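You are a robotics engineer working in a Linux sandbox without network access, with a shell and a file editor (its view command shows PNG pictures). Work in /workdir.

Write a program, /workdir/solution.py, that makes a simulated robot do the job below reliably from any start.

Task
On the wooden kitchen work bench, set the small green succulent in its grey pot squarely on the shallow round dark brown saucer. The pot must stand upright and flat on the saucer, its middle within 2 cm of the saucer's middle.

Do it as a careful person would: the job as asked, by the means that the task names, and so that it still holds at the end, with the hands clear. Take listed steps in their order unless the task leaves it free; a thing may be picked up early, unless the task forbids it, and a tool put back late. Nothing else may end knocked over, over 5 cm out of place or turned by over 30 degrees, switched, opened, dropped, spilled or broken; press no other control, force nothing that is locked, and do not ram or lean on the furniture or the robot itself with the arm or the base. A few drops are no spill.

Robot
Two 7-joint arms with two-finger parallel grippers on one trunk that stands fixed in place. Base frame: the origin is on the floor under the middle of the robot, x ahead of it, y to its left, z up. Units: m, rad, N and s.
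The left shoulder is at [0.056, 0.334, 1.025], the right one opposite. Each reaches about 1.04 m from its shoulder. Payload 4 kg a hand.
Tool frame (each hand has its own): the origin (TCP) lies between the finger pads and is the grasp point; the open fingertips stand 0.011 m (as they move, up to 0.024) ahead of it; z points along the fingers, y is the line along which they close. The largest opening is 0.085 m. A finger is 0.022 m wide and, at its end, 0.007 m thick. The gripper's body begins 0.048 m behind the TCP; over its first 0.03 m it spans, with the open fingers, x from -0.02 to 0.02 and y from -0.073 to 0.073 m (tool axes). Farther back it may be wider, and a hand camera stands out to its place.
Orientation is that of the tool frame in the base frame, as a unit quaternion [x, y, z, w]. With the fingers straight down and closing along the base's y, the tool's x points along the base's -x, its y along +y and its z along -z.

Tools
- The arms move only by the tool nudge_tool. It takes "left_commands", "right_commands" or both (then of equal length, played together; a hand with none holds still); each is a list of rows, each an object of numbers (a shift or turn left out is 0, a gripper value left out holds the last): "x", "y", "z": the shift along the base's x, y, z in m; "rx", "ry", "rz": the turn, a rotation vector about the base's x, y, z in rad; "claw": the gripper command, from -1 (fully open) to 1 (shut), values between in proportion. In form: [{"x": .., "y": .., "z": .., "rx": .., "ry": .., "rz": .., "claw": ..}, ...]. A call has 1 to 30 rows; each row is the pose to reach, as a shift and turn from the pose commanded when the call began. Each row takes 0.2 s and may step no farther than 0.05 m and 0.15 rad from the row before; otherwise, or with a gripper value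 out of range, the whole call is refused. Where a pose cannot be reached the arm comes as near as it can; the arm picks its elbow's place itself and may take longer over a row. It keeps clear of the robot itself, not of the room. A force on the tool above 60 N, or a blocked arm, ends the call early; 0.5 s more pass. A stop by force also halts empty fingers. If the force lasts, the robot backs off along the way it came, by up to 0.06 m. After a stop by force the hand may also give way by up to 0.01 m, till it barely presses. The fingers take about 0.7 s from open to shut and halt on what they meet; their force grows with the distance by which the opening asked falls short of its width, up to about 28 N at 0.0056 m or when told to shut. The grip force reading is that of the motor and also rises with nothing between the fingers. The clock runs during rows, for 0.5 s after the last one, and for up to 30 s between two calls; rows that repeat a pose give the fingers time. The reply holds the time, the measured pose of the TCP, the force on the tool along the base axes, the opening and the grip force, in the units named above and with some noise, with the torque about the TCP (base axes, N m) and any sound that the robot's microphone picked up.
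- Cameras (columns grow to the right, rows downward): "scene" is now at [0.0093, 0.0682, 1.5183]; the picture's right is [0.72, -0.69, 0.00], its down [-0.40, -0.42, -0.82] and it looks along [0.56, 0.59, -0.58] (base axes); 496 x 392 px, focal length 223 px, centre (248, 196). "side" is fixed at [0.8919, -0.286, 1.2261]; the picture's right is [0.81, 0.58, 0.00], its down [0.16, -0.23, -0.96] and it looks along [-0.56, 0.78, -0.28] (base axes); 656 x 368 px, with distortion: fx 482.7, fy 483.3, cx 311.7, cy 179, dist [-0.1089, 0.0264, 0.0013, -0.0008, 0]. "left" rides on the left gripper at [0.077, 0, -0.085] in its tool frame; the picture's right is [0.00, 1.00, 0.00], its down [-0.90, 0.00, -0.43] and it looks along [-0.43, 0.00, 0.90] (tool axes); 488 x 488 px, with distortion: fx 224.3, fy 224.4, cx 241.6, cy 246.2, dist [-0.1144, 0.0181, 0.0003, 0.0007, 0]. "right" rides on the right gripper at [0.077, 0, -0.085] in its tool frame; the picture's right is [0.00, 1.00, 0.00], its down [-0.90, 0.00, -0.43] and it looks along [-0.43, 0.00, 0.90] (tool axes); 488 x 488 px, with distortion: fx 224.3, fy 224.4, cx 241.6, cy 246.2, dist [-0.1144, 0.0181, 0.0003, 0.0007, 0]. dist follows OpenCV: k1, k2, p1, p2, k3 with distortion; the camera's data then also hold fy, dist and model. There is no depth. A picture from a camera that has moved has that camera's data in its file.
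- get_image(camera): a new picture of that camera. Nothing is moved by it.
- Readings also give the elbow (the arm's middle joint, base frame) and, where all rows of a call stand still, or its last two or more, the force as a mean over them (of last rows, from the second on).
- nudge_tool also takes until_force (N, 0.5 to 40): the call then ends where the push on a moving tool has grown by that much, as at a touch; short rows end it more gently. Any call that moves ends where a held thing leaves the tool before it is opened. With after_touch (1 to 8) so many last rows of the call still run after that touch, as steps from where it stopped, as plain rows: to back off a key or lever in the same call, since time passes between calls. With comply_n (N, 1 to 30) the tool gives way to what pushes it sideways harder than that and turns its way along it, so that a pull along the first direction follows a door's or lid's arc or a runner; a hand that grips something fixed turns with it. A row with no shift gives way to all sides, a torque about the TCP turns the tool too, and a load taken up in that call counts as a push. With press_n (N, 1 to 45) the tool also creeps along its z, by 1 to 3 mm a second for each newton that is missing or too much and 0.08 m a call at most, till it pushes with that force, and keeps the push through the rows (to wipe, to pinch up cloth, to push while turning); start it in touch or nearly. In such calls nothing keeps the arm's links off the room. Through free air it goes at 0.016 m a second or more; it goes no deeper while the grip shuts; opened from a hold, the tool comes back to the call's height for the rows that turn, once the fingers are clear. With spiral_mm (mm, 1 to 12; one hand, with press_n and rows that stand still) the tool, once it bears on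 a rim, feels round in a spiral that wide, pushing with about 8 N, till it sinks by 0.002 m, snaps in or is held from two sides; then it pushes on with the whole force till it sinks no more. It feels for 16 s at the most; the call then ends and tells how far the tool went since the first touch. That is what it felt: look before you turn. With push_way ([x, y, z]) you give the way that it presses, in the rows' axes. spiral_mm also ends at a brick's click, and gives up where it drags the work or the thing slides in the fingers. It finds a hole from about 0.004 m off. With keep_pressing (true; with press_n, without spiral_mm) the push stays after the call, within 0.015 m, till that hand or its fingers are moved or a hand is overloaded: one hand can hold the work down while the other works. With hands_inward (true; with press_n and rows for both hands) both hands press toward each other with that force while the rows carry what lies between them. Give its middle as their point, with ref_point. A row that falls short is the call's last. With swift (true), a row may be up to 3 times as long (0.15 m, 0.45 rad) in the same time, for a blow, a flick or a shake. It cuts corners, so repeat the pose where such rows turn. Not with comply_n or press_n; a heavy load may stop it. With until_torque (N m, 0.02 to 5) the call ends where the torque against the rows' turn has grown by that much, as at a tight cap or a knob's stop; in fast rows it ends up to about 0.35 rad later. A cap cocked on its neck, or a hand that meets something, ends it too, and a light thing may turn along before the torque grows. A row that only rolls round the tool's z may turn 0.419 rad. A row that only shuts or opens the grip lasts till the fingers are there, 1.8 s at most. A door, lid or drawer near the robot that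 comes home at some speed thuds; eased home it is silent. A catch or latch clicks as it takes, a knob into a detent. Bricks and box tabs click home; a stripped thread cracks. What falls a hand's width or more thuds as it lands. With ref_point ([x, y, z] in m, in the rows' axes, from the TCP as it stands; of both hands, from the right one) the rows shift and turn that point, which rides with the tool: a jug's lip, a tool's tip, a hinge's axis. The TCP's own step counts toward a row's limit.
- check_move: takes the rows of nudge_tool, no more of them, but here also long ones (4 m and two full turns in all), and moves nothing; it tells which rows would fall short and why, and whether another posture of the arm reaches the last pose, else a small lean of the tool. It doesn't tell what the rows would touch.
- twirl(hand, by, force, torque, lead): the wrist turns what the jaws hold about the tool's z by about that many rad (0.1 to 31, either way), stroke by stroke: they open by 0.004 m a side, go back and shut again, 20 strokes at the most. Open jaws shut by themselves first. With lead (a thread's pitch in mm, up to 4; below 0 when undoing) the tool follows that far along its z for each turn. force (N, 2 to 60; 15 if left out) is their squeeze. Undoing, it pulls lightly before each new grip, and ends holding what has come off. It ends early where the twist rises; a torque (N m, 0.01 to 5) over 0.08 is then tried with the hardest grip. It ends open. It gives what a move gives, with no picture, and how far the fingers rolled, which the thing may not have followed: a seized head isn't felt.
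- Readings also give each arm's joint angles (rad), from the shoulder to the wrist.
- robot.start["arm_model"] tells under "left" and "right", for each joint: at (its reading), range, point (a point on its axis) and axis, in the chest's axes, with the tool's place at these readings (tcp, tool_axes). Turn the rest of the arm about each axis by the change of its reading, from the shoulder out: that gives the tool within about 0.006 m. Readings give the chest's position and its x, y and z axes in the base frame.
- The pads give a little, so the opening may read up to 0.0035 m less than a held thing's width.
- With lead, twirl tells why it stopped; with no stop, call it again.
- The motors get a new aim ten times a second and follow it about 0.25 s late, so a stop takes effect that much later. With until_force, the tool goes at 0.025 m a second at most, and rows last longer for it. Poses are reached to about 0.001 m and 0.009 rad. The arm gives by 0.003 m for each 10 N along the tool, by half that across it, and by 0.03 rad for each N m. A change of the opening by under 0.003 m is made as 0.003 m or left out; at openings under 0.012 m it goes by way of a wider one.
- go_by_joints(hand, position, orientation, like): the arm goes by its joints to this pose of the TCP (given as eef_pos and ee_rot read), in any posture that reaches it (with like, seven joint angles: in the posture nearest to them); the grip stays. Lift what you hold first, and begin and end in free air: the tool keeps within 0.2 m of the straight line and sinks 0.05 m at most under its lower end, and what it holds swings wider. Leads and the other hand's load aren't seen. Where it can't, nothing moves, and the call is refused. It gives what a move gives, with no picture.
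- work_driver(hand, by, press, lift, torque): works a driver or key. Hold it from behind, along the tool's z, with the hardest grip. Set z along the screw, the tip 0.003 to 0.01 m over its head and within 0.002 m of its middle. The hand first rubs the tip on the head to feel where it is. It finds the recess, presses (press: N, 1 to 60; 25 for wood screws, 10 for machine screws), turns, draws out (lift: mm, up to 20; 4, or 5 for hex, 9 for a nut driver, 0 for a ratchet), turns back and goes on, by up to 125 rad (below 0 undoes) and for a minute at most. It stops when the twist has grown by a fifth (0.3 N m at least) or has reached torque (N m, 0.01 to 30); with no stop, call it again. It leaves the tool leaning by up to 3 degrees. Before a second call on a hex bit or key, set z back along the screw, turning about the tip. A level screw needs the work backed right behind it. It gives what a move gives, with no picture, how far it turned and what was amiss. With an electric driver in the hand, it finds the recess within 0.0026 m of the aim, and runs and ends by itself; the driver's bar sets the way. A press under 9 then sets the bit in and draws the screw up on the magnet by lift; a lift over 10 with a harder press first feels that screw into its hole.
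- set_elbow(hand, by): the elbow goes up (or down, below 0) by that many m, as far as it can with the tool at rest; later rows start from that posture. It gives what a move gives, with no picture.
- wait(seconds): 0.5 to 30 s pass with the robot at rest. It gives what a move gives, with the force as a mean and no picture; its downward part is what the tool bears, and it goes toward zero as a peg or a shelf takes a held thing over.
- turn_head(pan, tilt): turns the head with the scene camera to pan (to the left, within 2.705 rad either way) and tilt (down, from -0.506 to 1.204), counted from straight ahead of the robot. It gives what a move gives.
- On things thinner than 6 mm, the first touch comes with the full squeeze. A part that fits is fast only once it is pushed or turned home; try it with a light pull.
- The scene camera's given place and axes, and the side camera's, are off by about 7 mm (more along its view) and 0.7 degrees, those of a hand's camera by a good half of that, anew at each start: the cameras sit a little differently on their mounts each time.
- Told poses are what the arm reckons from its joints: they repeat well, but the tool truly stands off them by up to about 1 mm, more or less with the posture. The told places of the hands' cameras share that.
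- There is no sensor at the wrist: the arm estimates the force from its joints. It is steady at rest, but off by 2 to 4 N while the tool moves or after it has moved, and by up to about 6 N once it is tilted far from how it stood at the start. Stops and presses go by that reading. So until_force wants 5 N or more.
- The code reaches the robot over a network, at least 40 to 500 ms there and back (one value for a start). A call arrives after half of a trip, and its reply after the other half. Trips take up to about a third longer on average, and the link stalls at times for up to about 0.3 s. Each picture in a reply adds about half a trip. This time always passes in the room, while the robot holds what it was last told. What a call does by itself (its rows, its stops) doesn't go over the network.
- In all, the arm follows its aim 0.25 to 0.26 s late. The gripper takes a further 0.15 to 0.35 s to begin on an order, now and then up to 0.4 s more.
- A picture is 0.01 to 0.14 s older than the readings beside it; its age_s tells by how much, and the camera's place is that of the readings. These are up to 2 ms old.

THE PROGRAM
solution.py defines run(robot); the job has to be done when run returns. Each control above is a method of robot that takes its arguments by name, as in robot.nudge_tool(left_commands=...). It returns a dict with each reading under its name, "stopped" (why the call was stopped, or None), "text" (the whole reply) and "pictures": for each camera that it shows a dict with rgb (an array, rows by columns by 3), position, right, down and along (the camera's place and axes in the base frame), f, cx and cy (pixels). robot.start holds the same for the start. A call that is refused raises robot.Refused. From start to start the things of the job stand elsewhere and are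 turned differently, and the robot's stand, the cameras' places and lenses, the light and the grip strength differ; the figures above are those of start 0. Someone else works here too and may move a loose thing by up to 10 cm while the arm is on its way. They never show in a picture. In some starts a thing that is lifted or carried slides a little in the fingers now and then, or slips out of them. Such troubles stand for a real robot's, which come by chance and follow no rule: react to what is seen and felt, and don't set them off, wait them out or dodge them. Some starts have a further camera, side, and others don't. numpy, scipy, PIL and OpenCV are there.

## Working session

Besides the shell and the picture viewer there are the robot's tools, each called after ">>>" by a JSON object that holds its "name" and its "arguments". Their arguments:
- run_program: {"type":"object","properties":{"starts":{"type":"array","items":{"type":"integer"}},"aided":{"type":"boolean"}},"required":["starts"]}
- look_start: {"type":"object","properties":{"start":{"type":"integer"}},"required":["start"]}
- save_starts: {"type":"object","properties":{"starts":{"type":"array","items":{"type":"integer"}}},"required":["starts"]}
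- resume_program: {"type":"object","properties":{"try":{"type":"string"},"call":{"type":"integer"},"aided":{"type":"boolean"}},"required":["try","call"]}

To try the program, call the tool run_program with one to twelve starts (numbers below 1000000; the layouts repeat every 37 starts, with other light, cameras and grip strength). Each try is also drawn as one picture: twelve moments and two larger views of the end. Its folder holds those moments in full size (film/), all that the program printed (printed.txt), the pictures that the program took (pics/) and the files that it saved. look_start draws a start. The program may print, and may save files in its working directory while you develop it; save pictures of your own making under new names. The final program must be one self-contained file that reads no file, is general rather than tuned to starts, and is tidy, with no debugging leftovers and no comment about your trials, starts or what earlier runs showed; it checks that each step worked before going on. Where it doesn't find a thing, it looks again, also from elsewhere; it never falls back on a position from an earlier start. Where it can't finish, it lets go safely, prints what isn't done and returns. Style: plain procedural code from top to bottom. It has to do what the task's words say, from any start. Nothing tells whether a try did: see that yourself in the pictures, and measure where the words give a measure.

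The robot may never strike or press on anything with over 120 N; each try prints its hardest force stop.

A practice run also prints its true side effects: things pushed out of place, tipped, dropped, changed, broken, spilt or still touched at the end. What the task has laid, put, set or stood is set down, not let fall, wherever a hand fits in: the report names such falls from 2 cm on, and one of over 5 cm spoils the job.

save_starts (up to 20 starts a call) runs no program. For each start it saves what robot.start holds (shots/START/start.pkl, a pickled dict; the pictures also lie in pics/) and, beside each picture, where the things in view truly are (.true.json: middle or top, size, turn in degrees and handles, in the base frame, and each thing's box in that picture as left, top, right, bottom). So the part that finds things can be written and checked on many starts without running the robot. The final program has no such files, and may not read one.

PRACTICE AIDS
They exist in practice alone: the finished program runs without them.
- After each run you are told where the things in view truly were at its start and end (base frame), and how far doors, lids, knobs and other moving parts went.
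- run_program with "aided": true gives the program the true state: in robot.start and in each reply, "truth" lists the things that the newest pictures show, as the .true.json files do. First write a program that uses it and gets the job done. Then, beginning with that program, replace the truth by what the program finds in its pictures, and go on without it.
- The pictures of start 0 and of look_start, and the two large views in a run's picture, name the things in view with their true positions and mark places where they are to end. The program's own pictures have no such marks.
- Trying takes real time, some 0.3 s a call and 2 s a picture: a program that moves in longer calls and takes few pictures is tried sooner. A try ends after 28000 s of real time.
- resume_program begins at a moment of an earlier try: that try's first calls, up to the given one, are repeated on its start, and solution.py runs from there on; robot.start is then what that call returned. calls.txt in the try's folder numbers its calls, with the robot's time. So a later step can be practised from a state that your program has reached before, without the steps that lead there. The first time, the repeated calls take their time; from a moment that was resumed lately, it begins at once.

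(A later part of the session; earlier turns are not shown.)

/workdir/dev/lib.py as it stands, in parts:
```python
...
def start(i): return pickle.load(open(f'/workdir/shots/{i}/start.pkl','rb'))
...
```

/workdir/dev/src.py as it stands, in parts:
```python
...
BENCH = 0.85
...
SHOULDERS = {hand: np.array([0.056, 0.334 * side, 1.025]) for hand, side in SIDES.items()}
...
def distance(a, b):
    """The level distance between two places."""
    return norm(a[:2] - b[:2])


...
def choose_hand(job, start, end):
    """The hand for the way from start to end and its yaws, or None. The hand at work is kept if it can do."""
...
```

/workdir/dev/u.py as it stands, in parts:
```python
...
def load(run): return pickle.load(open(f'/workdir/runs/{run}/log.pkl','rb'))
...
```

```bash
cd /workdir; sed -n 318,410p dev/src.py; cat dev/wrap.py; ls runs/008_start7; sed -n 1,60p runs/008_start7/calls.txt
```

```text
                                       [spread, spread, 5e-4, 1e-3, 1e-3, 1e-6], lattice(0.012, 0.001))
    return np.r_[pose[:2], BENCH], hits, in_sight


def measure_saucer(view, near, pot):
    """The saucer's place, where a good part of its rim shows, or None."""
    view = without_pot(view, pot)
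    place, hits, in_sight = fit_saucer(view, near, 'red', 0.01)
    if hits < max(50, 0.7 * in_sight):
        place, score = search(view, saucer_likeness, near, 0.132, 0.004)
        place, hits, in_sight = fit_saucer(view, place, 'red', 0.01) if score > 0.5 else (None, 0, 0)
    return place if hits >= max(50, 0.7 * in_sight) else None


def glimpse_saucer(view, near, pot):
    """The saucer's place from the bits of rim that show beside the pot held over it, or None."""
    place, hits, in_sight = fit_saucer(without_pot(view, pot), near, 'dark', 0.002)
    return place if hits >= max(8, 0.7 * in_sight) else None


def plant_patch(view, pot):
    """The area and the middle of the green that shows where the held plant should be, in pixels."""
    moments = cv2.moments(leafy(view['tones']) * cv2.dilate(pot_mask(view, pot), np.ones((21, 21))))
    area = moments['m00'] + 1
    return area, np.array([moments['m10'], moments['m01']]) / area


# ---------------------------------------------------------------- moving

def grip_axes(yaw):
    """The tool's axes: fingers pitched down along yaw, closing level, the camera on top."""
    along = np.cos(PITCH) * heading(yaw) - np.sin(PITCH) * UP
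    across = np.cross(heading(yaw), UP)
    return np.stack([np.cross(across, along), across, along], -1)


def station(place, yaw, offset):
    return place[..., :3] - offset[0] * heading(yaw) + offset[1] * UP


def wrist_offset(hand, tcp, yaw):
    """From the shoulder to the wrist."""
    return tcp - WRIST_TO_TCP * grip_axes(yaw)[..., 2] - SHOULDERS[hand]


def row(shift, turn):
    return dict(zip(('x', 'y', 'z', 'rx', 'ry', 'rz'), map(float, np.r_[shift, turn])))


def note(job, reply):
    """Keep the working hand's readings."""
    job['tcp'] = np.array(reply[job['hand'] + '_eef_pos'])
    job['axes'] = Rot.from_quat(reply[job['hand'] + '_ee_rot']).as_matrix()
    job['gap'] = reply[job['hand'] + '_finger_gap']
    job['stopped'] = reply['stopped']


def move(job, place, step, yaw=None, **guard):
    """Ease the tool straight to place, by about step a row; True if it got there."""
    job['yaw'] = job['yaw'] if yaw is None else yaw
    shift = place - job['tcp']
    turn = Rot.from_matrix(grip_axes(job['yaw']) @ job['axes'].T).as_rotvec()
    count = int(np.clip(max(norm(shift) / step, norm(turn) / 0.05) + 1, 2, 29))
    shares = np.r_[0.5 - 0.5 * np.cos(np.linspace(0, np.pi, count + 1)[1:]), 1]
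    rows = [row(share * shift, share * turn) for share in shares]
    note(job, job['robot'].nudge_tool(**{job['hand'] + '_commands': rows}, **guard))
    return not job['stopped'] and norm(place - job['tcp']) < 0.005


def claw(job, value):
    note(job, job['robot'].nudge_tool(**{job['hand'] + '_commands': [{'claw': value}]}))


def park(job):
    """Swing both arms out to the sides, clear of the head's view and of each other."""
    commands = {}
    for hand, side in SIDES.items():
        tcp = np.array(job['robot'].start[hand + '_eef_pos'])
        out = tcp - SHOULDERS[hand]
        commands[hand + '_commands'] = []
        for share in np.linspace(0, 1, 31)[1:]:
            swing = share * (side * np.radians(80) - bearing(out))
            radius = np.interp(share, [0, 0.5], [norm(out[:2]), 0.37])
            height = np.interp(share, [0, 0.33], [out[2], 0.155])
            place = SHOULDERS[hand] + radius * heading(bearing(out) + swing) + height * UP
            commands[hand + '_commands'].append(row(place - tcp, swing * UP))
    job['parked'] = job['robot'].nudge_tool(**commands)


def go_by_joints(job, hand, position, orientation, like):
    try:
        return job['robot'].go_by_joints(hand=hand, position=list(position), orientation=list(orientation), like=like)
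    except job['robot'].Refused as refusal:


# ======================= development wrapper (not part of the final program) =======================
import pickle as _pk, time as _time, traceback as _tb
_LOG=[]; _S={'pot':None,'dish':None,'t':0,'depth':0,'pic':-1,'job':None}; _LINES=[]
def _f(x,k=1000,n=1): return 'None' if x is None else str(np.round(k*np.asarray(x,float),n).tolist())
def _say(*a): _LINES.append(f"{_S['t']:6.1f} "+'  '*_S['depth']+' '.join(map(str,a)))
class _Proxy:
    def __init__(s,r): s._r=r; s.start=r.start; s.Refused=r.Refused
    def __getattr__(s,name):
        def call(**kw):
            if _HOOK: kw=_HOOK(name,kw) or kw
            r=getattr(s._r,name)(**kw); _S['t']=r.get('clock',_S['t'])
            if name=='get_image':
                T={t['name']:t for t in r.get('truth',[])}
                for k,n in(('pot','succulent'),('dish','small dish')):
                    if n in T: _S[k]=T[n]
                _S['pic']=len(_LOG); j=_S['job']; p=T.get('succulent'); d=T.get('small dish')
                _LOG.append(dict(cam=kw['camera'],pic=r['pictures'][kw['camera']],pot=p,dish=d,lastpot=_S['pot'],lastdish=_S['dish'],t=_S['t'],stack=list(_STACK),shut=bool(j and j.get('gap',1)<0.0845)))
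                _say('PIC',_S['pic'],kw['camera'],'pot',p and (p['centre'],p['tilt'],p['foot_top_z'][0]),'dish',d and (d['centre'],d['tilt']))
            else:
                h=kw.get('hand') or ('right' if 'right_commands' in kw and 'left_commands' not in kw else 'left')
                if name!='turn_head': _say(name,len(kw.get(h+'_commands',[])),h[0],_f(r[h+'_eef_pos'],1,4),'F',r[h+'_ft_force'],'gap',r[h+'_finger_gap'],('STOP '+r['stopped'][:90]) if r['stopped'] else '','SHORT' if 'out of reach' in r['text'] else '',('q '+_f(r[h+'_joint angles'],1,2)) if name=='go_by_joints' or len(kw.get(h+'_commands',[]))==1 else '', 'SOUND' if 'thud' in r['text'] or 'microphone' in r['text'] else '')
            return r
        return call
_STACK=[]; _HOOK=None
def _tp():
    p=_S['pot']; return None if p is None else np.r_[p['centre'][:2],p['foot_top_z'][0]]
def _td():
    d=_S['dish']; return None if d is None else np.r_[d['centre'][:2],0.85]
def _err(x,t): return _f(x) if x is None or t is None else 'err '+_f(x[:3]-t)
def _wrap(name,show=None,head=False):
    f=globals()[name]
    def g(*a,**k):
        if a and isinstance(a[0],dict) and 'robot' in a[0]: _S['job']=a[0]
        if head: _say('>',name)
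        _S['depth']+=head; _STACK.append(name)
        try: r=f(*a,**k)
        finally: _S['depth']-=head; _STACK.pop()
        if show: _say(name,show(r,*a))
        elif head and r is not None: _say('<',name,r)
        return r
    globals()[name]=g
for _n in 'park stow survey examine_saucer approach take_pot carry seat lower put_aside let_go inspect'.split(): _wrap(_n,head=True)
_wrap('calibrate',lambda r,*a:(_f(r['place']),r['hits']))
_wrap('search',lambda r,v,l,*a:(l.__name__[:3],_err(r[0],_tp() if l is pot_likeness else _td()),round(float(r[1]),2)))
_wrap('fit_outline',lambda r,v,o,ins,*a:(o.__name__[:3],ins,_err(r[0],{'pot':_tp(),'sau':_td(),'gri':None}[o.__name__[:3]]) if o is not gripper_outline else '',_f(r[0][3:5],57.3) if o is pot_outline else '',r[1],r[2]))
_wrap('measure_pot',lambda r,*a:(_err(r,_tp()),r is not None and _f(r[3:5],57.3)))
_wrap('measure_saucer',lambda r,*a:_err(r,_td()))
_wrap('glimpse_saucer',lambda r,*a:_err(r,_td()))
def _hf(r,j,v):
    (a,m),(a0,m0)=plant_patch(v,held_pot(j)),j['hold']['plant']
    return r,'area',round(a/a0,2),'mid',_f(m-m0,1),'held',_err(held_pot(j),_tp())
_wrap('holds_fast',_hf)
_wrap('choose_hand',lambda r,*a:r and (r[0],_f(r[1:],57.3,0)))
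_run=run
def run(robot):
    t0=_time.process_time()
    try: _run(_Proxy(robot))
    except Exception: print(_tb.format_exc()[-1200:])
    p,d=_S['pot'],_S['dish']
    print('t',_S['t'],'cpu',round(_time.process_time()-t0),'pics',len(_LOG))
    open('trace.txt','w').write('\n'.join(_LINES)+'\n'); _pk.dump(_LOG,open('log.pkl','wb'))
calls.txt
film
film.png
log.pkl
pics
printed.txt
solution.py
trace.txt
1 6.6 s nudge_tool
2 7.8 s turn_head
3 7.9 s get_image
4 16.6 s go_by_joints
5 16.7 s get_image
6 19.1 s nudge_tool
7 19.2 s get_image
8 21.6 s nudge_tool
9 21.7 s get_image
10 23.4 s nudge_tool
11 23.4 s get_image
12 25.7 s nudge_tool
13 27.5 s nudge_tool
14 27.6 s get_image
15 30.0 s nudge_tool
16 30.1 s get_image
17 31.8 s nudge_tool
18 31.8 s get_image
19 34.3 s nudge_tool
20 34.4 s get_image
21 36.6 s nudge_tool
22 36.7 s get_image
23 40.4 s nudge_tool
24 42.1 s nudge_tool
25 42.2 s get_image
26 44.2 s nudge_tool
27 44.3 s get_image
28 45.9 s nudge_tool
29 47.9 s nudge_tool
30 50.7 s nudge_tool
31 53.5 s nudge_tool
32 54.6 s nudge_tool
33 54.7 s get_image
34 57.9 s nudge_tool
35 58.0 s get_image
36 59.6 s nudge_tool
37 59.7 s get_image
38 62.2 s nudge_tool
39 62.2 s get_image
40 64.5 s nudge_tool
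41 64.6 s get_image
42 68.4 s nudge_tool
43 70.2 s nudge_tool
44 70.2 s get_image
45 72.3 s nudge_tool
46 72.3 s get_image
47 74.0 s nudge_tool
48 75.4 s nudge_tool
49 78.2 s nudge_tool
50 80.9 s nudge_tool
51 82.1 s nudge_tool
52 82.2 s get_image
53 84.6 s nudge_tool
54 84.7 s get_image
55 86.3 s nudge_tool
56 86.4 s get_image
57 88.8 s nudge_tool
58 88.9 s get_image
59 91.2 s nudge_tool
60 91.3 s get_image
```

```bash
cd /workdir; grep -n -A14 '> carry' runs/008_start7/trace.txt | grep -v -e search -e fit_outline -e measure_pot | sed -n 1,70p; cat dev/faults.py; cat dev/build.sh; cat runs/008_start7/printed.txt
```

```text
73:  42.1 > carry
74-  44.2   nudge_tool 7 l [1.0271, 0.1343, 0.8877] F [-0.6, 1.1, -0.9] gap 0.082    
75-  44.2   PIC 11 left pot ([1.032, 0.133, 0.903], 1, 0.85) dish ([0.785, -0.007, 0.86], 0)
76-  44.2   holds_fast (True, 'area', 0.99, 'mid', '[-0.4, -0.0]', 'held', 'err [0.5, 0.8, 1.1]')
77-  44.2 < carry False
78-  44.2 > put_aside
79-  44.2   > lower
80-  45.9     nudge_tool 5 l [1.0277, 0.1351, 0.8879] F [-0.7, -0.1, -1.5] gap 0.082    
81-  45.9   < lower 0.0012179961949390083
82-  45.9 > let_go
83-  47.9   nudge_tool 1 l [1.0295, 0.1343, 0.9066] F [-1.1, -0.5, 2.3] gap 0.0853   q [0.2, 1.32, 0.03, 0.57, -0.24, 0.1, 0.22] 
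84-  50.7   nudge_tool 11 l [0.9709, 0.1469, 0.9068] F [0.4, -0.4, 1.4] gap 0.0853    
85-  50.7 > approach
86-  50.7   choose_hand ('left', '[-12.0, -24.0]')
87-  53.5   nudge_tool 11 l [0.9263, 0.1565, 1.09] F [-0.9, -0.4, 0.9] gap 0.0853    
--
120:  70.2 > carry
121-  72.3   nudge_tool 7 l [1.0248, 0.1355, 0.8883] F [-2.0, 0.7, -0.5] gap 0.0825    
122-  72.3   PIC 18 left pot ([1.03, 0.134, 0.903], 1, 0.85) dish ([0.785, -0.007, 0.86], 0)
123-  72.3   holds_fast (True, 'area', 1.0, 'mid', '[-0.2, 0.8]', 'held', 'err [-0.2, 1.0, 1.0]')
124-  72.3 < carry False
125-  72.3 > put_aside
126-  72.3   > lower
127-  74.0     nudge_tool 5 l [1.025, 0.1352, 0.8881] F [-1.0, 1.1, -1.7] gap 0.0825    
128-  74.0   < lower 0.00092370285165011
129-  74.0 > let_go
130-  75.4   nudge_tool 1 l [1.0275, 0.1347, 0.908] F [-1.0, -1.8, 1.9] gap 0.0853   q [0.21, 1.31, 0.04, 0.59, -0.3, 0.09, 0.27] 
131-  78.2   nudge_tool 11 l [0.9691, 0.1473, 0.908] F [0.0, 1.8, 2.4] gap 0.0853    
132-  78.2 > approach
133-  78.2   choose_hand ('left', '[-12.0, -24.0]')
134-  80.9   nudge_tool 11 l [0.9241, 0.1564, 1.0901] F [-0.6, 0.3, 0.4] gap 0.0853    
--
167:  96.9 > carry
168-  99.0   nudge_tool 7 l [1.0224, 0.1359, 0.8888] F [-0.9, -0.1, -2.2] gap 0.0825    
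169-  99.0   PIC 25 left pot ([1.028, 0.134, 0.903], 1, 0.85) dish ([0.785, -0.007, 0.86], 0)
170-  99.0   holds_fast (True, 'area', 1.0, 'mid', '[-0.2, 0.3]', 'held', 'err [0.0, 1.3, 1.0]')
171-  99.0 < carry False
172-  99.0 > put_aside
173-  99.0   > lower
174- 100.7     nudge_tool 5 l [1.0225, 0.1358, 0.8888] F [0.0, -1.1, -1.8] gap 0.0825    
175- 100.7   < lower 0.0012588434225843104
176- 100.7 > let_go
177- 102.7   nudge_tool 1 l [1.0247, 0.1349, 0.9067] F [0.0, -1.1, 0.5] gap 0.0853   q [0.19, 1.3, 0.0, 0.62, -0.25, 0.08, 0.26] 
178- 106.2   nudge_tool 11 l [0.9663, 0.1474, 0.9076] F [-0.7, 1.5, 0.1] gap 0.0853    
179- 106.2 > approach
180- 106.2   choose_hand ('left', '[-12.0, -24.0]')
181- 109.0   nudge_tool 11 l [0.9213, 0.1574, 1.0902] F [-0.5, 0.7, -0.4] gap 0.0853    
--
214: 124.9 > carry
215- 127.0   nudge_tool 7 l [1.0199, 0.1354, 0.8887] F [0.3, -0.5, -2.1] gap 0.0825    
216- 127.0   PIC 32 left pot ([1.024, 0.134, 0.903], 1, 0.85) dish ([0.785, -0.007, 0.86], 0)
217- 127.0   holds_fast (True, 'area', 0.99, 'mid', '[-0.2, 0.5]', 'held', 'err [1.3, 0.8, 1.1]')
218- 127.0 < carry False
219- 127.0 > put_aside
220- 127.0   > lower
221- 128.7     nudge_tool 5 l [1.0213, 0.1359, 0.8891] F [-1.2, -0.5, -1.9] gap 0.0825    
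222- 128.7   < lower 0.0013208502048389636
223- 128.7 > let_go
224- 130.2   nudge_tool 1 l [1.0234, 0.1358, 0.9075] F [-1.3, -0.2, -0.1] gap 0.0853   q [0.19, 1.29, 0.0, 0.64, -0.3, 0.05, 0.31] 
225- 132.9   nudge_tool 11 l [0.9643, 0.1483, 0.9089] F [-1.8, 0.2, 0.0] gap 0.0853    
226- 132.9 > approach
227- 132.9   choose_hand ('left', '[-12.0, -24.0]')
228- 135.7   nudge_tool 11 l [0.92, 0.1574, 1.0896] F [-1.3, 0.3, 1.1] gap 0.0853    
--
261: 151.7 > carry
262- 153.8   nudge_tool 7 l [1.0181, 0.1361, 0.8893] F [-0.1, -1.1, -1.7] gap 0.0825    
263- 153.8   PIC 39 left pot ([1.023, 0.134, 0.903], 2, 0.849) dish ([0.785, -0.007, 0.86], 0)
264- 153.8   holds_fast (True, 'area', 0.98, 'mid', '[-0.6, -0.5]', 'held', 'err [-0.1, 1.4, 2.9]')
265- 153.8 < carry False
266- 153.8 > put_aside

# ---- fault injection, chosen by the start's head pan
_PAN={0.808:0,0.62:1,0.016:2,0.642:3,-0.316:4,-0.017:(5,8),-0.148:6,-0.044:7,-0.091:9,0.103:10,0.054:11,0.721:12,-0.021:13,-0.131:14,0.218:15,0.269:16,0.759:17,0.182:18,-0.311:19}
_F={'todo':[]}
_run2=run
def run(robot):
    global SIDES,HEAD_POSES
    n=_PAN.get(robot.start['head pan, tilt'][0])
    if n==(5,8): n=5 if robot.start['head pan, tilt'][1]<0.75 else 8
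    _F['todo']=list(_PLAN.get(n,[])); print('FAULTS',_F['todo'])
    if 'right' in _F['todo']: SIDES={'right':-1,'left':1}; _F['todo'].remove('right')
    if 'nohead' in _F['todo']: HEAD_POSES=(); _F['todo'].remove('nohead')
    _run2(robot)
_carry_to=carry_to
def carry_to(job,place,height,step,yaw=None,**guard):
    f=_F['todo'][0] if _F['todo'] else None; way=distance(place,job['saucer']); u=heading(job['yaw']); w=np.cross(UP,u)
    if f and 'put_aside' not in _STACK and not guard:
        if f[0]=='belief' and way<f[1]:
            _F['todo'].pop(0); _say('FAULT',f); d=f[2]*u+f[3]*w; job['saucer']=job['saucer']+d
            if step==0.004: place=place+d
        elif f[0]=='misplace' and step==0.004:
            _F['todo'].pop(0); _say('FAULT',f); place=place[:3]+f[1]*u+f[2]*w
        elif f[0] in('drop','lose') and way<f[1]:
            _F['todo'].pop(0); _say('FAULT',f); p=held_pot(job)[:3]; mid=job['saucer']+f[1]*unit((p-job['saucer'])*LEVEL)
            _carry_to(job,mid,height,step); claw(job,-1)
            if f[0]=='lose': move(job,job['tcp']-0.065*u,0.006); claw(job,1); return False
            claw(job,1)
    return _carry_to(job,place,height,step,yaw,**guard)
#!/bin/sh
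cd /workdir
if [ "$1" = final ]; then cp dev/src.py solution.py; else cat dev/src.py dev/wrap.py $1 > solution.py; fi
python3 -c "import ast,sys; ast.parse(open('/workdir/solution.py').read())" && wc -l solution.py
FAULTS [('belief', 0.07, 0.04, -0.03)]
Not done: the pot does not stand flat in the middle of the saucer.
t 350.9 cpu 6 pics 89
```

View /workdir/runs/008_start7/film.png

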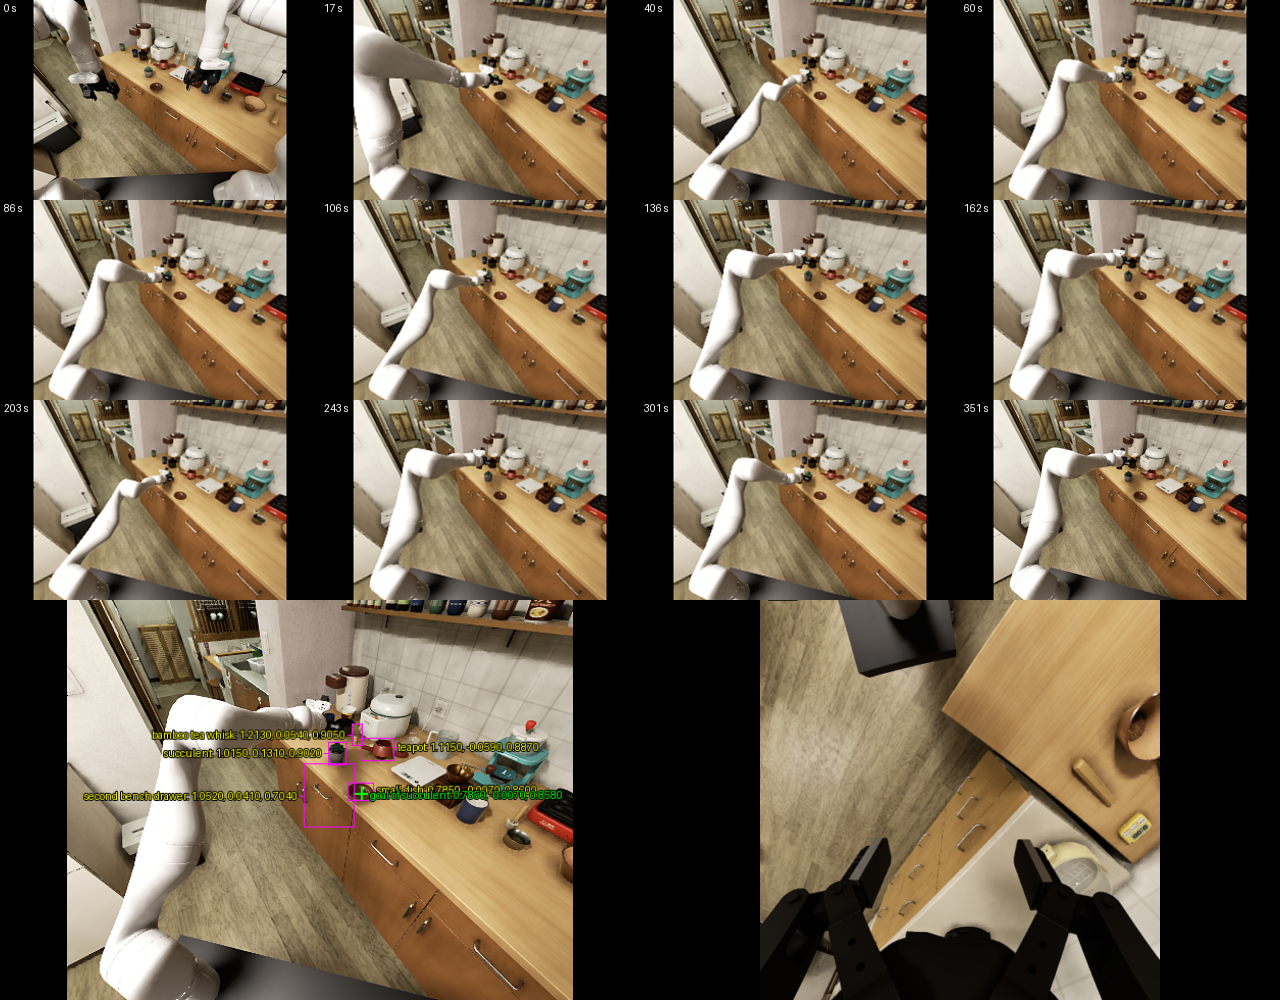

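```bash
cd /workdir; cat > solution.py <<'EOF'
import numpy as np
def show(tag,r):
    print(tag,r['left_eef_pos'],r['left_ft_force'],r['left_wrist_torque'],r['left_joint angles'],r['stopped'])
def run(robot):
    print(robot.start['text'][:900])
    r=robot.nudge_tool(left_commands=[{'z':0.027*s} for s in np.linspace(0,1,7)[1:]]+[{'z':0.027}])
    print(r['text'][:1500]); show('lift',r)
    r=robot.wait(seconds=3); show('wait',r)
    for i in range(12):
        r=robot.nudge_tool(left_commands=[{'x':-0.01*s,'y':0.002*s} for s in (0.25,.5,.75,1,1)]); show('back',r)
EOF
```

```text
(no output)
```

>>> {"name": "resume_program", "arguments": {"try": "008_start7", "call": 25, "aided": true}}

```text
start 7: the program ran to its end; ended at 69 s after 14 calls; force stops 0; side effects: succulent is still touched; picture: runs/009_start7/film.png
truly, at the start (base frame, m): succulent middle [0.969, 0.061, 0.902], turned 114.0 degrees; small dish middle [0.785, -0.007, 0.86], turned 20.0 degrees; coffee mill crank middle [0.79, -0.412, 1.039], turned to 0.0 degrees (shut 0.0, open 360.0)
truly, at the end (base frame, m): succulent middle [0.91, 0.158, 0.903], turned 114.0 degrees; small dish middle [0.785, -0.007, 0.86], turned 20.0 degrees; second bench drawer middle [1.052, 0.041, 0.704], slid to 0.0 (shut 0.0, open 0.4); teapot middle [1.115, -0.059, 0.887], turned 105.0 degrees; bamboo tea whisk middle [1.213, 0.054, 0.905], turned -45.0 degrees; green tea bag middle [1.202, -0.049, 0.854], turned -35.0 degrees; matcha bowl middle [1.308, 0.128, 0.888], turned -45.0 degrees; kitchen scale tare button middle [0.897, -0.246, 0.869], slid to -0.0 (shut 0.0, open 0.002); rice cooker lid release button middle [1.292, 0.003, 0.945], slid to -0.0 (shut 0.0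, open 0.002); teapot lid middle [1.145, -0.194, 0.865], turned -45.0 degrees; rice cooker cook button middle [1.275, -0.04, 0.98], slid to -0.0 (shut 0.0, open 0.002); kitchen scale middle [0.997, -0.268, 0.859], turned -135.0 degrees; rice cooker menu button middle [1.305, -0.01, 0.98], slid to -0.0 (shut 0.0, open 0.002)
truly, parts that move: coffee mill crank turns from 0 (shut) to 360 (open) degrees: 0 at the start, 0 to 0 on the way, 0 at the end; kitchen scale tare button slides from 0 (shut) to 2 (open) mm: -0 at the start, -0 to -0 on the way, -0 at the end; second bench drawer slides from 0 (shut) to 400 (open) mm: 0 at the start, 0 to 0 on the way, 0 at the end; rice cooker cook button slides from 0 (shut) to 2 (open) mm: -0 at the start, -0 to -0 on the way, -0 at the end; first bench drawer slides from 0 (shut) to 400 (open) mm: 0 at the start, 0 to 0 on the way, 0 at the end; rice cooker lid release button slides from 0 (shut) to 2 (open) mm: -0 at the start, -0 to -0 on the way, -0 at the end; rice cooker menu button slides from 0 (shut) to 2 (open) mm: -0 at the start, -0 to -0 on the way, -0 at the end; rice cooker cancel button slides from 0 (shut) to 2 (open) mm: -0 at the start, -0 to -0 on the way, -0 at the end
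, 0.159, 0.209]
left_elbow: [0.4621, 0.2529, 1.122]
right_eef_pos: [0.1203, -0.6983, 1.1802]
right_ee_rot: [0.77, 0.638, 0.001, 0.001]
right_ft_force: [-0.4, -0.4, 0.7]
right_wrist_torque: [0.08, 0.01, -0.04]
right_finger_gap: 0.0853
right_finger_force: 0.0
right_joint angles: [-1.398, 0.148, 0.021, 1.267, -0.005, 1.724, 2.801]
right_elbow: [0.0651, -0.3919, 1.441]
left joints allow a turn about the tool's z of: [3.665, -3.84]
chest position: [-0.0001, 0.0, 1.025]
chest axes: [[1.0, 0.0, -0.0001], [0.0, 1.0, 0.0], [0.0001, 0.0, 1.0]]
head pan, tilt: [0.202, 0.749]
stops so far: 1
stopped in row 7 (left hand): the arm was blocked; the commanded pose is now the measured one
lift [1.0266, 0.1346, 0.8881] [-1.8, 0.1, 1.5] [0.19, 0.28, 0.07] [0.202, 1.339, 0.045, 0.541, -0.237, 0.159, 0.209] stopped in row 7 (left hand): the arm was blocked; the commanded pose is now the measured one
wait [1.0265, 0.1347, 0.8881] [-2.1, 0.2, 1.5] [0.17, 0.27, 0.05] [0.202, 1.337, 0.044, 0.541, -0.237, 0.159, 0.209] None
back [1.016, 0.1373, 0.8876] [0.2, -0.6, 0.7] [0.31, 0.51, 0.01] [0.194, 1.295, 0.01, 0.641, -0.23, 0.103, 0.234] None
back [1.0061, 0.1394, 0.8877] [0.3, 1.8, -1.2] [0.0, 0.39, -0.22] [0.187, 1.262, -0.014, 0.723, -0.222, 0.054, 0.248] None
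back [0.997, 0.1417, 0.8886] [-0.6, 0.5, -1.5] [0.04, 0.49, 0.11] [0.178, 1.23, -0.037, 0.794, -0.213, 0.012, 0.258] None
back [0.9861, 0.1435, 0.8883] [-0.3, -0.4, -1.8] [0.17, 0.49, 0.16] [0.169, 1.201, -0.059, 0.867, -0.202, -0.033, 0.265] None
back [0.976, 0.1452, 0.8876] [-0.3, -0.1, -2.9] [0.2, 0.32, 0.13] [0.162, 1.176, -0.077, 0.932, -0.194, -0.072, 0.271] None
back [0.9664, 0.1476, 0.8884] [-1.1, 0.4, -1.1] [0.23, 0.51, 0.06] [0.154, 1.152, -0.093, 0.991, -0.183, -0.108, 0.272] None
back [0.9566, 0.1489, 0.888] [1.5, 0.2, -2.4] [0.12, 0.44, -0.05] [0.147, 1.131, -0.105, 1.047, -0.176, -0.143, 0.274] None
back [0.946, 0.1513, 0.8885] [-0.8, -1.7, -0.5] [0.35, 0.52, 0.21] [0.138, 1.107, -0.119, 1.107, -0.168, -0.178, 0.274] None
back [0.936, 0.153, 0.8884] [-1.4, 1.4, -1.8] [0.12, 0.36, -0.07] [0.131, 1.087, -0.129, 1.159, -0.161, -0.211, 0.272] None
back [0.9263, 0.1553, 0.888] [-0.3, 0.2, -3.1] [0.07, 0.16, 0.09] [0.124, 1.07, -0.138, 1.208, -0.152, -0.241, 0.271] None
back [0.9166, 0.1572, 0.8886] [-1.1, -0.2, -1.0] [0.22, 0.44, 0.2] [0.119, 1.051, -0.147, 1.257, -0.147, -0.269, 0.269] None
back [0.9065, 0.1589, 0.8883] [-0.9, -0.9, -2.0] [0.24, 0.42, 0.31] [0.113, 1.033, -0.154, 1.304, -0.141, -0.298, 0.267] None
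```

```bash
cd /workdir; cat > solution.py <<'EOF'
import numpy as np
S=np.array([0.056,0.334])
def show(tag,r):
    p=np.array(r['left_eef_pos'])
    print(tag,r['left_eef_pos'],'reach',round(float(np.linalg.norm(p[:2]-S)),3),r['left_ft_force'],r['left_joint angles'][:4],r['left_elbow'],(r['stopped'] or '')[:45])
def run(robot):
    z0=robot.start['left_eef_pos'][2]
    for i in range(7):
        r=robot.nudge_tool(left_commands=[{'z':0.015*s} for s in np.linspace(0,1,5)[1:]]+[{'z':0.015}]); show('lift',r)
        r=robot.nudge_tool(left_commands=[{'z':-0.015*s} for s in np.linspace(0,1,5)[1:]]+[{'z':-0.015}])
        r=robot.nudge_tool(left_commands=[{'x':-0.015*s,'y':0.003*s} for s in (0.25,.5,.75,1,1)])
    show('end',r)
EOF
```

```text
(no output)
```

>>> {"name": "resume_program", "arguments": {"try": "008_start7", "call": 25, "aided": false}}

```text
start 7: the program ran to its end; ended at 75 s after 21 calls; force stops 0; side effects: succulent is still touched; picture: runs/010_start7/film.png
truly, at the start (base frame, m): succulent middle [0.969, 0.061, 0.902], turned 114.0 degrees; small dish middle [0.785, -0.007, 0.86], turned 20.0 degrees; coffee mill crank middle [0.79, -0.412, 1.039], turned to 0.0 degrees (shut 0.0, open 360.0)
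truly, at the end (base frame, m): succulent middle [0.928, 0.155, 0.903], turned 114.0 degrees; small dish middle [0.785, -0.007, 0.86], turned 20.0 degrees; second bench drawer middle [1.052, 0.041, 0.704], slid to 0.0 (shut 0.0, open 0.4); teapot middle [1.115, -0.059, 0.887], turned 105.0 degrees; bamboo tea whisk middle [1.213, 0.054, 0.905], turned -45.0 degrees; green tea bag middle [1.202, -0.049, 0.854], turned -35.0 degrees; matcha bowl middle [1.308, 0.128, 0.888], turned -45.0 degrees; rice cooker lid release button middle [1.292, 0.003, 0.945], slid to -0.0 (shut 0.0, open 0.002); kitchen scale tare button middle [0.897, -0.246, 0.869], slid to -0.0 (shut 0.0, open 0.002); rice cooker cook button middle [1.275, -0.04, 0.98], slid to -0.0 (shut 0.0, open 0.002); teapot lid middle [1.145, -0.194, 0.865], turned -45.0 degrees; rice cooker menu button middle [1.305, -0.01, 0.98], slid to -0.0 (shut 0.0, open 0.002); kitchen scale middle [0.997, -0.268, 0.859], turned -135.0 degrees; rice cooker cancel button middle [1.334, 0.02, 0.98], slid to -0.0 (shut 0.0, open 0.002)
truly, parts that move: coffee mill crank turns from 0 (shut) to 360 (open) degrees: 0 at the start, 0 to 0 on the way, 0 at the end; second bench drawer slides from 0 (shut) to 400 (open) mm: 0 at the start, 0 to 0 on the way, 0 at the end; rice cooker lid release button slides from 0 (shut) to 2 (open) mm: -0 at the start, -0 to -0 on the way, -0 at the end; rice cooker cook button slides from 0 (shut) to 2 (open) mm: -0 at the start, -0 to -0 on the way, -0 at the end; rice cooker menu button slides from 0 (shut) to 2 (open) mm: -0 at the start, -0 to -0 on the way, -0 at the end; rice cooker cancel button slides from 0 (shut) to 2 (open) mm: -0 at the start, -0 to -0 on the way, -0 at the end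; kitchen scale tare button slides from 0 (shut) to 2 (open) mm: -0 at the start, -0 to -0 on the way, -0 at the end
lift [1.0285, 0.1352, 0.8879] reach 0.993 [0.0, 0.6, -1.1] [0.201, 1.344, 0.04, 0.534] [0.4632, 0.2531, 1.1189] 
lift [1.0132, 0.1381, 0.888] reach 0.977 [-1.3, -0.3, -1.3] [0.188, 1.285, -0.009, 0.679] [0.457, 0.26, 1.144] 
lift [1.0, 0.1405, 0.9018] reach 0.964 [-0.8, -0.9, -2.0] [0.176, 1.222, -0.047, 0.796] [0.45, 0.266, 1.169] 
lift [0.9843, 0.143, 0.902] reach 0.948 [-0.4, -1.3, -3.7] [0.164, 1.178, -0.075, 0.902] [0.4441, 0.2721, 1.186] 
lift [0.9695, 0.1466, 0.9019] reach 0.933 [-0.4, 0.0, -2.9] [0.15, 1.143, -0.103, 0.997] [0.4389, 0.2779, 1.1999] 
lift [0.9546, 0.1492, 0.9019] reach 0.917 [-2.0, 1.1, -1.8] [0.127, 1.112, -0.147, 1.079] [0.434, 0.2871, 1.212] 
lift [0.9395, 0.1518, 0.9022] reach 0.902 [-1.1, 0.7, -2.2] [0.115, 1.08, -0.164, 1.159] [0.4289, 0.293, 1.2239] 
end [0.9248, 0.1555, 0.8881] reach 0.887 [0.9, -1.4, 1.4] [0.098, 1.079, -0.19, 1.234] [0.4292, 0.2992, 1.2252]
```

```bash
cd /workdir; ls shots | tr '\n' ' '; sed -n 1,40p dev/lib.py; cat > /tmp/r.py <<'EOF'
import sys,json,glob,numpy as np
sys.path.insert(0,'dev')
import src
from src import *
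for n in range(20):
    T={}
    for f in glob.glob(f'shots/{n}/pics/*.true.json'):
        d=json.load(open(f)); d=d if isinstance(d,list) else d.get('things',d)
        for t in d: T[t['name']]=t
    if 'succulent' not in T or 'small dish' not in T: print(n,'?',list(T)[:3]); continue
    p=np.r_[T['succulent']['centre'][:2],BENCH]; s=np.r_[T['small dish']['centre'][:2],BENCH]
    print(n,p[:2],s[:2],'L %.3f %.3f'%(distance(p,SHOULDERS['left']),distance(s,SHOULDERS['left'])),'R %.3f %.3f'%(distance(p,SHOULDERS['right']),distance(s,SHOULDERS['right'])),'apart %.3f'%distance(p,s),choose_hand({'hand':None},p,s))
EOF
python3 /tmp/r.py
```

```text
0 1 10 11 12 13 14 15 16 17 18 19 2 3 4 5 6 7 8 9 import pickle,json,glob,numpy as np,cv2
from PIL import Image, ImageDraw
def start(i): return pickle.load(open(f'/workdir/shots/{i}/start.pkl','rb'))
def truth(i):
    T={}
    for f in glob.glob(f'/workdir/shots/{i}/pics/*.true.json'):
        for t in json.load(open(f))['things']: T[t['name']]=t
    return T
def project(p,P):
    d=np.asarray(P,float)-p['position']
    z=d@p['along']; x=d@p['right']/z; y=d@p['down']/z
    if 'dist' in p:
        k1,k2,p1,p2,k3=p['dist']; r=x*x+y*y; g=1+r*(k1+r*(k2+r*k3))
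        x,y=x*g+2*p1*x*y+p2*(r+2*x*x),y*g+p1*(r+2*y*y)+2*p2*x*y
    return np.stack([p['cx']+p['f']*x,p['cy']+p.get('fy',p['f'])*y],-1)
def loadpic(path):
    p={k:(np.array(v) if isinstance(v,list) else v) for k,v in json.load(open(path[:-4]+'.json')).items()}
    p['rgb']=np.array(Image.open(path).convert('RGB')); return p
def sheet(tiles,cols,path):
    h=max(t.shape[0] for t in tiles); w=max(t.shape[1] for t in tiles)
    W=np.zeros((h*((len(tiles)+cols-1)//cols),w*cols,3),np.uint8)
    for j,t in enumerate(tiles): W[(j//cols)*h:(j//cols)*h+t.shape[0],(j%cols)*w:(j%cols)*w+t.shape[1]]=t
    Image.fromarray(W).save(path)
from scipy.spatial.transform import Rotation as Rot
np.set_printoptions(precision=2,suppress=True,linewidth=200)
def mount(p,r,hand):
    R=Rot.from_quat(r[hand+'_ee_rot']).as_matrix(); t=np.array(r[hand+'_eef_pos'])
    return R.T@(p['position']-t), R.T@np.stack([p['right'],p['down'],p['along']],1)
def logs(pat='runs/005_start*'):
    return {int(f.split('start')[1].split('/')[0]):pickle.load(open(f,'rb')) for f in sorted(glob.glob('/workdir/'+pat+'/log.pkl'))}
0 [0.556 0.826] [0.57  0.279] L 0.701 0.517 R 1.263 0.800 apart 0.547 ('left', np.float64(0.0), np.float64(-0.8377580409572782))
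1 [0.534 0.681] [0.504 0.409] L 0.591 0.454 R 1.122 0.868 apart 0.274 ('left', np.float64(0.0), np.float64(-0.6806784082777885))
2 [0.96  0.177] [ 0.647 -0.206] L 0.918 0.801 R 1.038 0.605 apart 0.495 ('left', np.float64(-0.15707963267948966), np.float64(-0.7330382858376184))
3 [0.472 0.648] [0.605 0.464] L 0.521 0.564 R 1.066 0.969 apart 0.227 ('left', np.float64(-0.05235987755982989), np.float64(-0.4188790204786391))
4 [0.935 0.102] [ 0.683 -0.135] L 0.909 0.783 R 0.981 0.658 apart 0.346 ('left', np.float64(-0.2617993877991494), np.float64(-0.6283185307179586))
5 [0.989 0.191] [ 0.735 -0.079] L 0.944 0.795 R 1.071 0.725 apart 0.371 ('left', np.float64(-0.15707963267948966), np.float64(-0.5235987755982988))
6 [0.912 0.157] [ 0.73  -0.151] L 0.874 0.830 R 0.987 0.698 apart 0.358 ('left', np.float64(-0.20943951023931956), np.float64(-0.6283185307179586))
7 [0.969 0.061] [ 0.785 -0.007] L 0.953 0.805 R 0.995 0.799 apart 0.196 ('left', np.float64(-0.2617993877991494), np.float64(-0.4188790204786391))
8 [0.95  0.116] [ 0.594 -0.182] L 0.920 0.745 R 1.001 0.559 apart 0.464 ('left', np.float64(-0.2617993877991494), np.float64(-0.7330382858376184))
9 [1.008 0.21 ] [ 0.726 -0.17 ] L 0.960 0.838 R 1.096 0.690 apart 0.473 ('left', np.float64(-0.10471975511965978), np.float64(-0.6283185307179586))
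10 [0.797 0.046] [ 0.641 -0.177] L 0.795 0.777 R 0.833 0.606 apart 0.272 ('left', np.float64(-0.3665191429188092), np.float64(-0.6806784082777885))
11 [ 0.752 -0.049] [ 0.606 -0.213] L 0.794 0.776 R 0.752 0.563 apart 0.220 ('left', np.float64(-0.5235987755982988), np.float64(-0.7853981633974483))
12 [0.441 0.492] [0.511 0.336] L 0.416 0.455 R 0.911 0.810 apart 0.171 ('left', np.float64(-0.6283185307179586), np.float64(-0.8377580409572782))
13 [ 0.822 -0.085] [ 0.637 -0.167] L 0.873 0.767 R 0.805 0.605 apart 0.202 ('left', np.float64(-0.5235987755982988), np.float64(-0.6806784082777885))
14 [0.886 0.045] [ 0.702 -0.147] L 0.879 0.805 R 0.912 0.673 apart 0.266 ('left', np.float64(-0.3141592653589793), np.float64(-0.6283185307179586))
15 [ 0.895 -0.022] [ 0.704 -0.135] L 0.911 0.800 R 0.895 0.678 apart 0.222 ('left', np.float64(-0.4188790204786391), np.float64(-0.6283185307179586))
16 [0.827 0.081] [ 0.842 -0.087] L 0.811 0.892 R 0.876 0.824 apart 0.169 ('left', np.float64(-0.3141592653589793), np.float64(-0.47123889803846897))
17 [0.649 0.803] [0.561 0.282] L 0.756 0.508 R 1.282 0.797 apart 0.528 ('left', np.float64(0.0), np.float64(-0.8377580409572782))
18 [0.807 0.26 ] [ 0.795 -0.212] L 0.755 0.919 R 0.958 0.749 apart 0.472 ('left', np.float64(-0.10471975511965978), np.float64(-0.6283185307179586))
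19 [0.84  0.091] [ 0.592 -0.12 ] L 0.821 0.702 R 0.892 0.577 apart 0.326 ('left', np.float64(-0.3141592653589793), np.float64(-0.47123889803846897))
```

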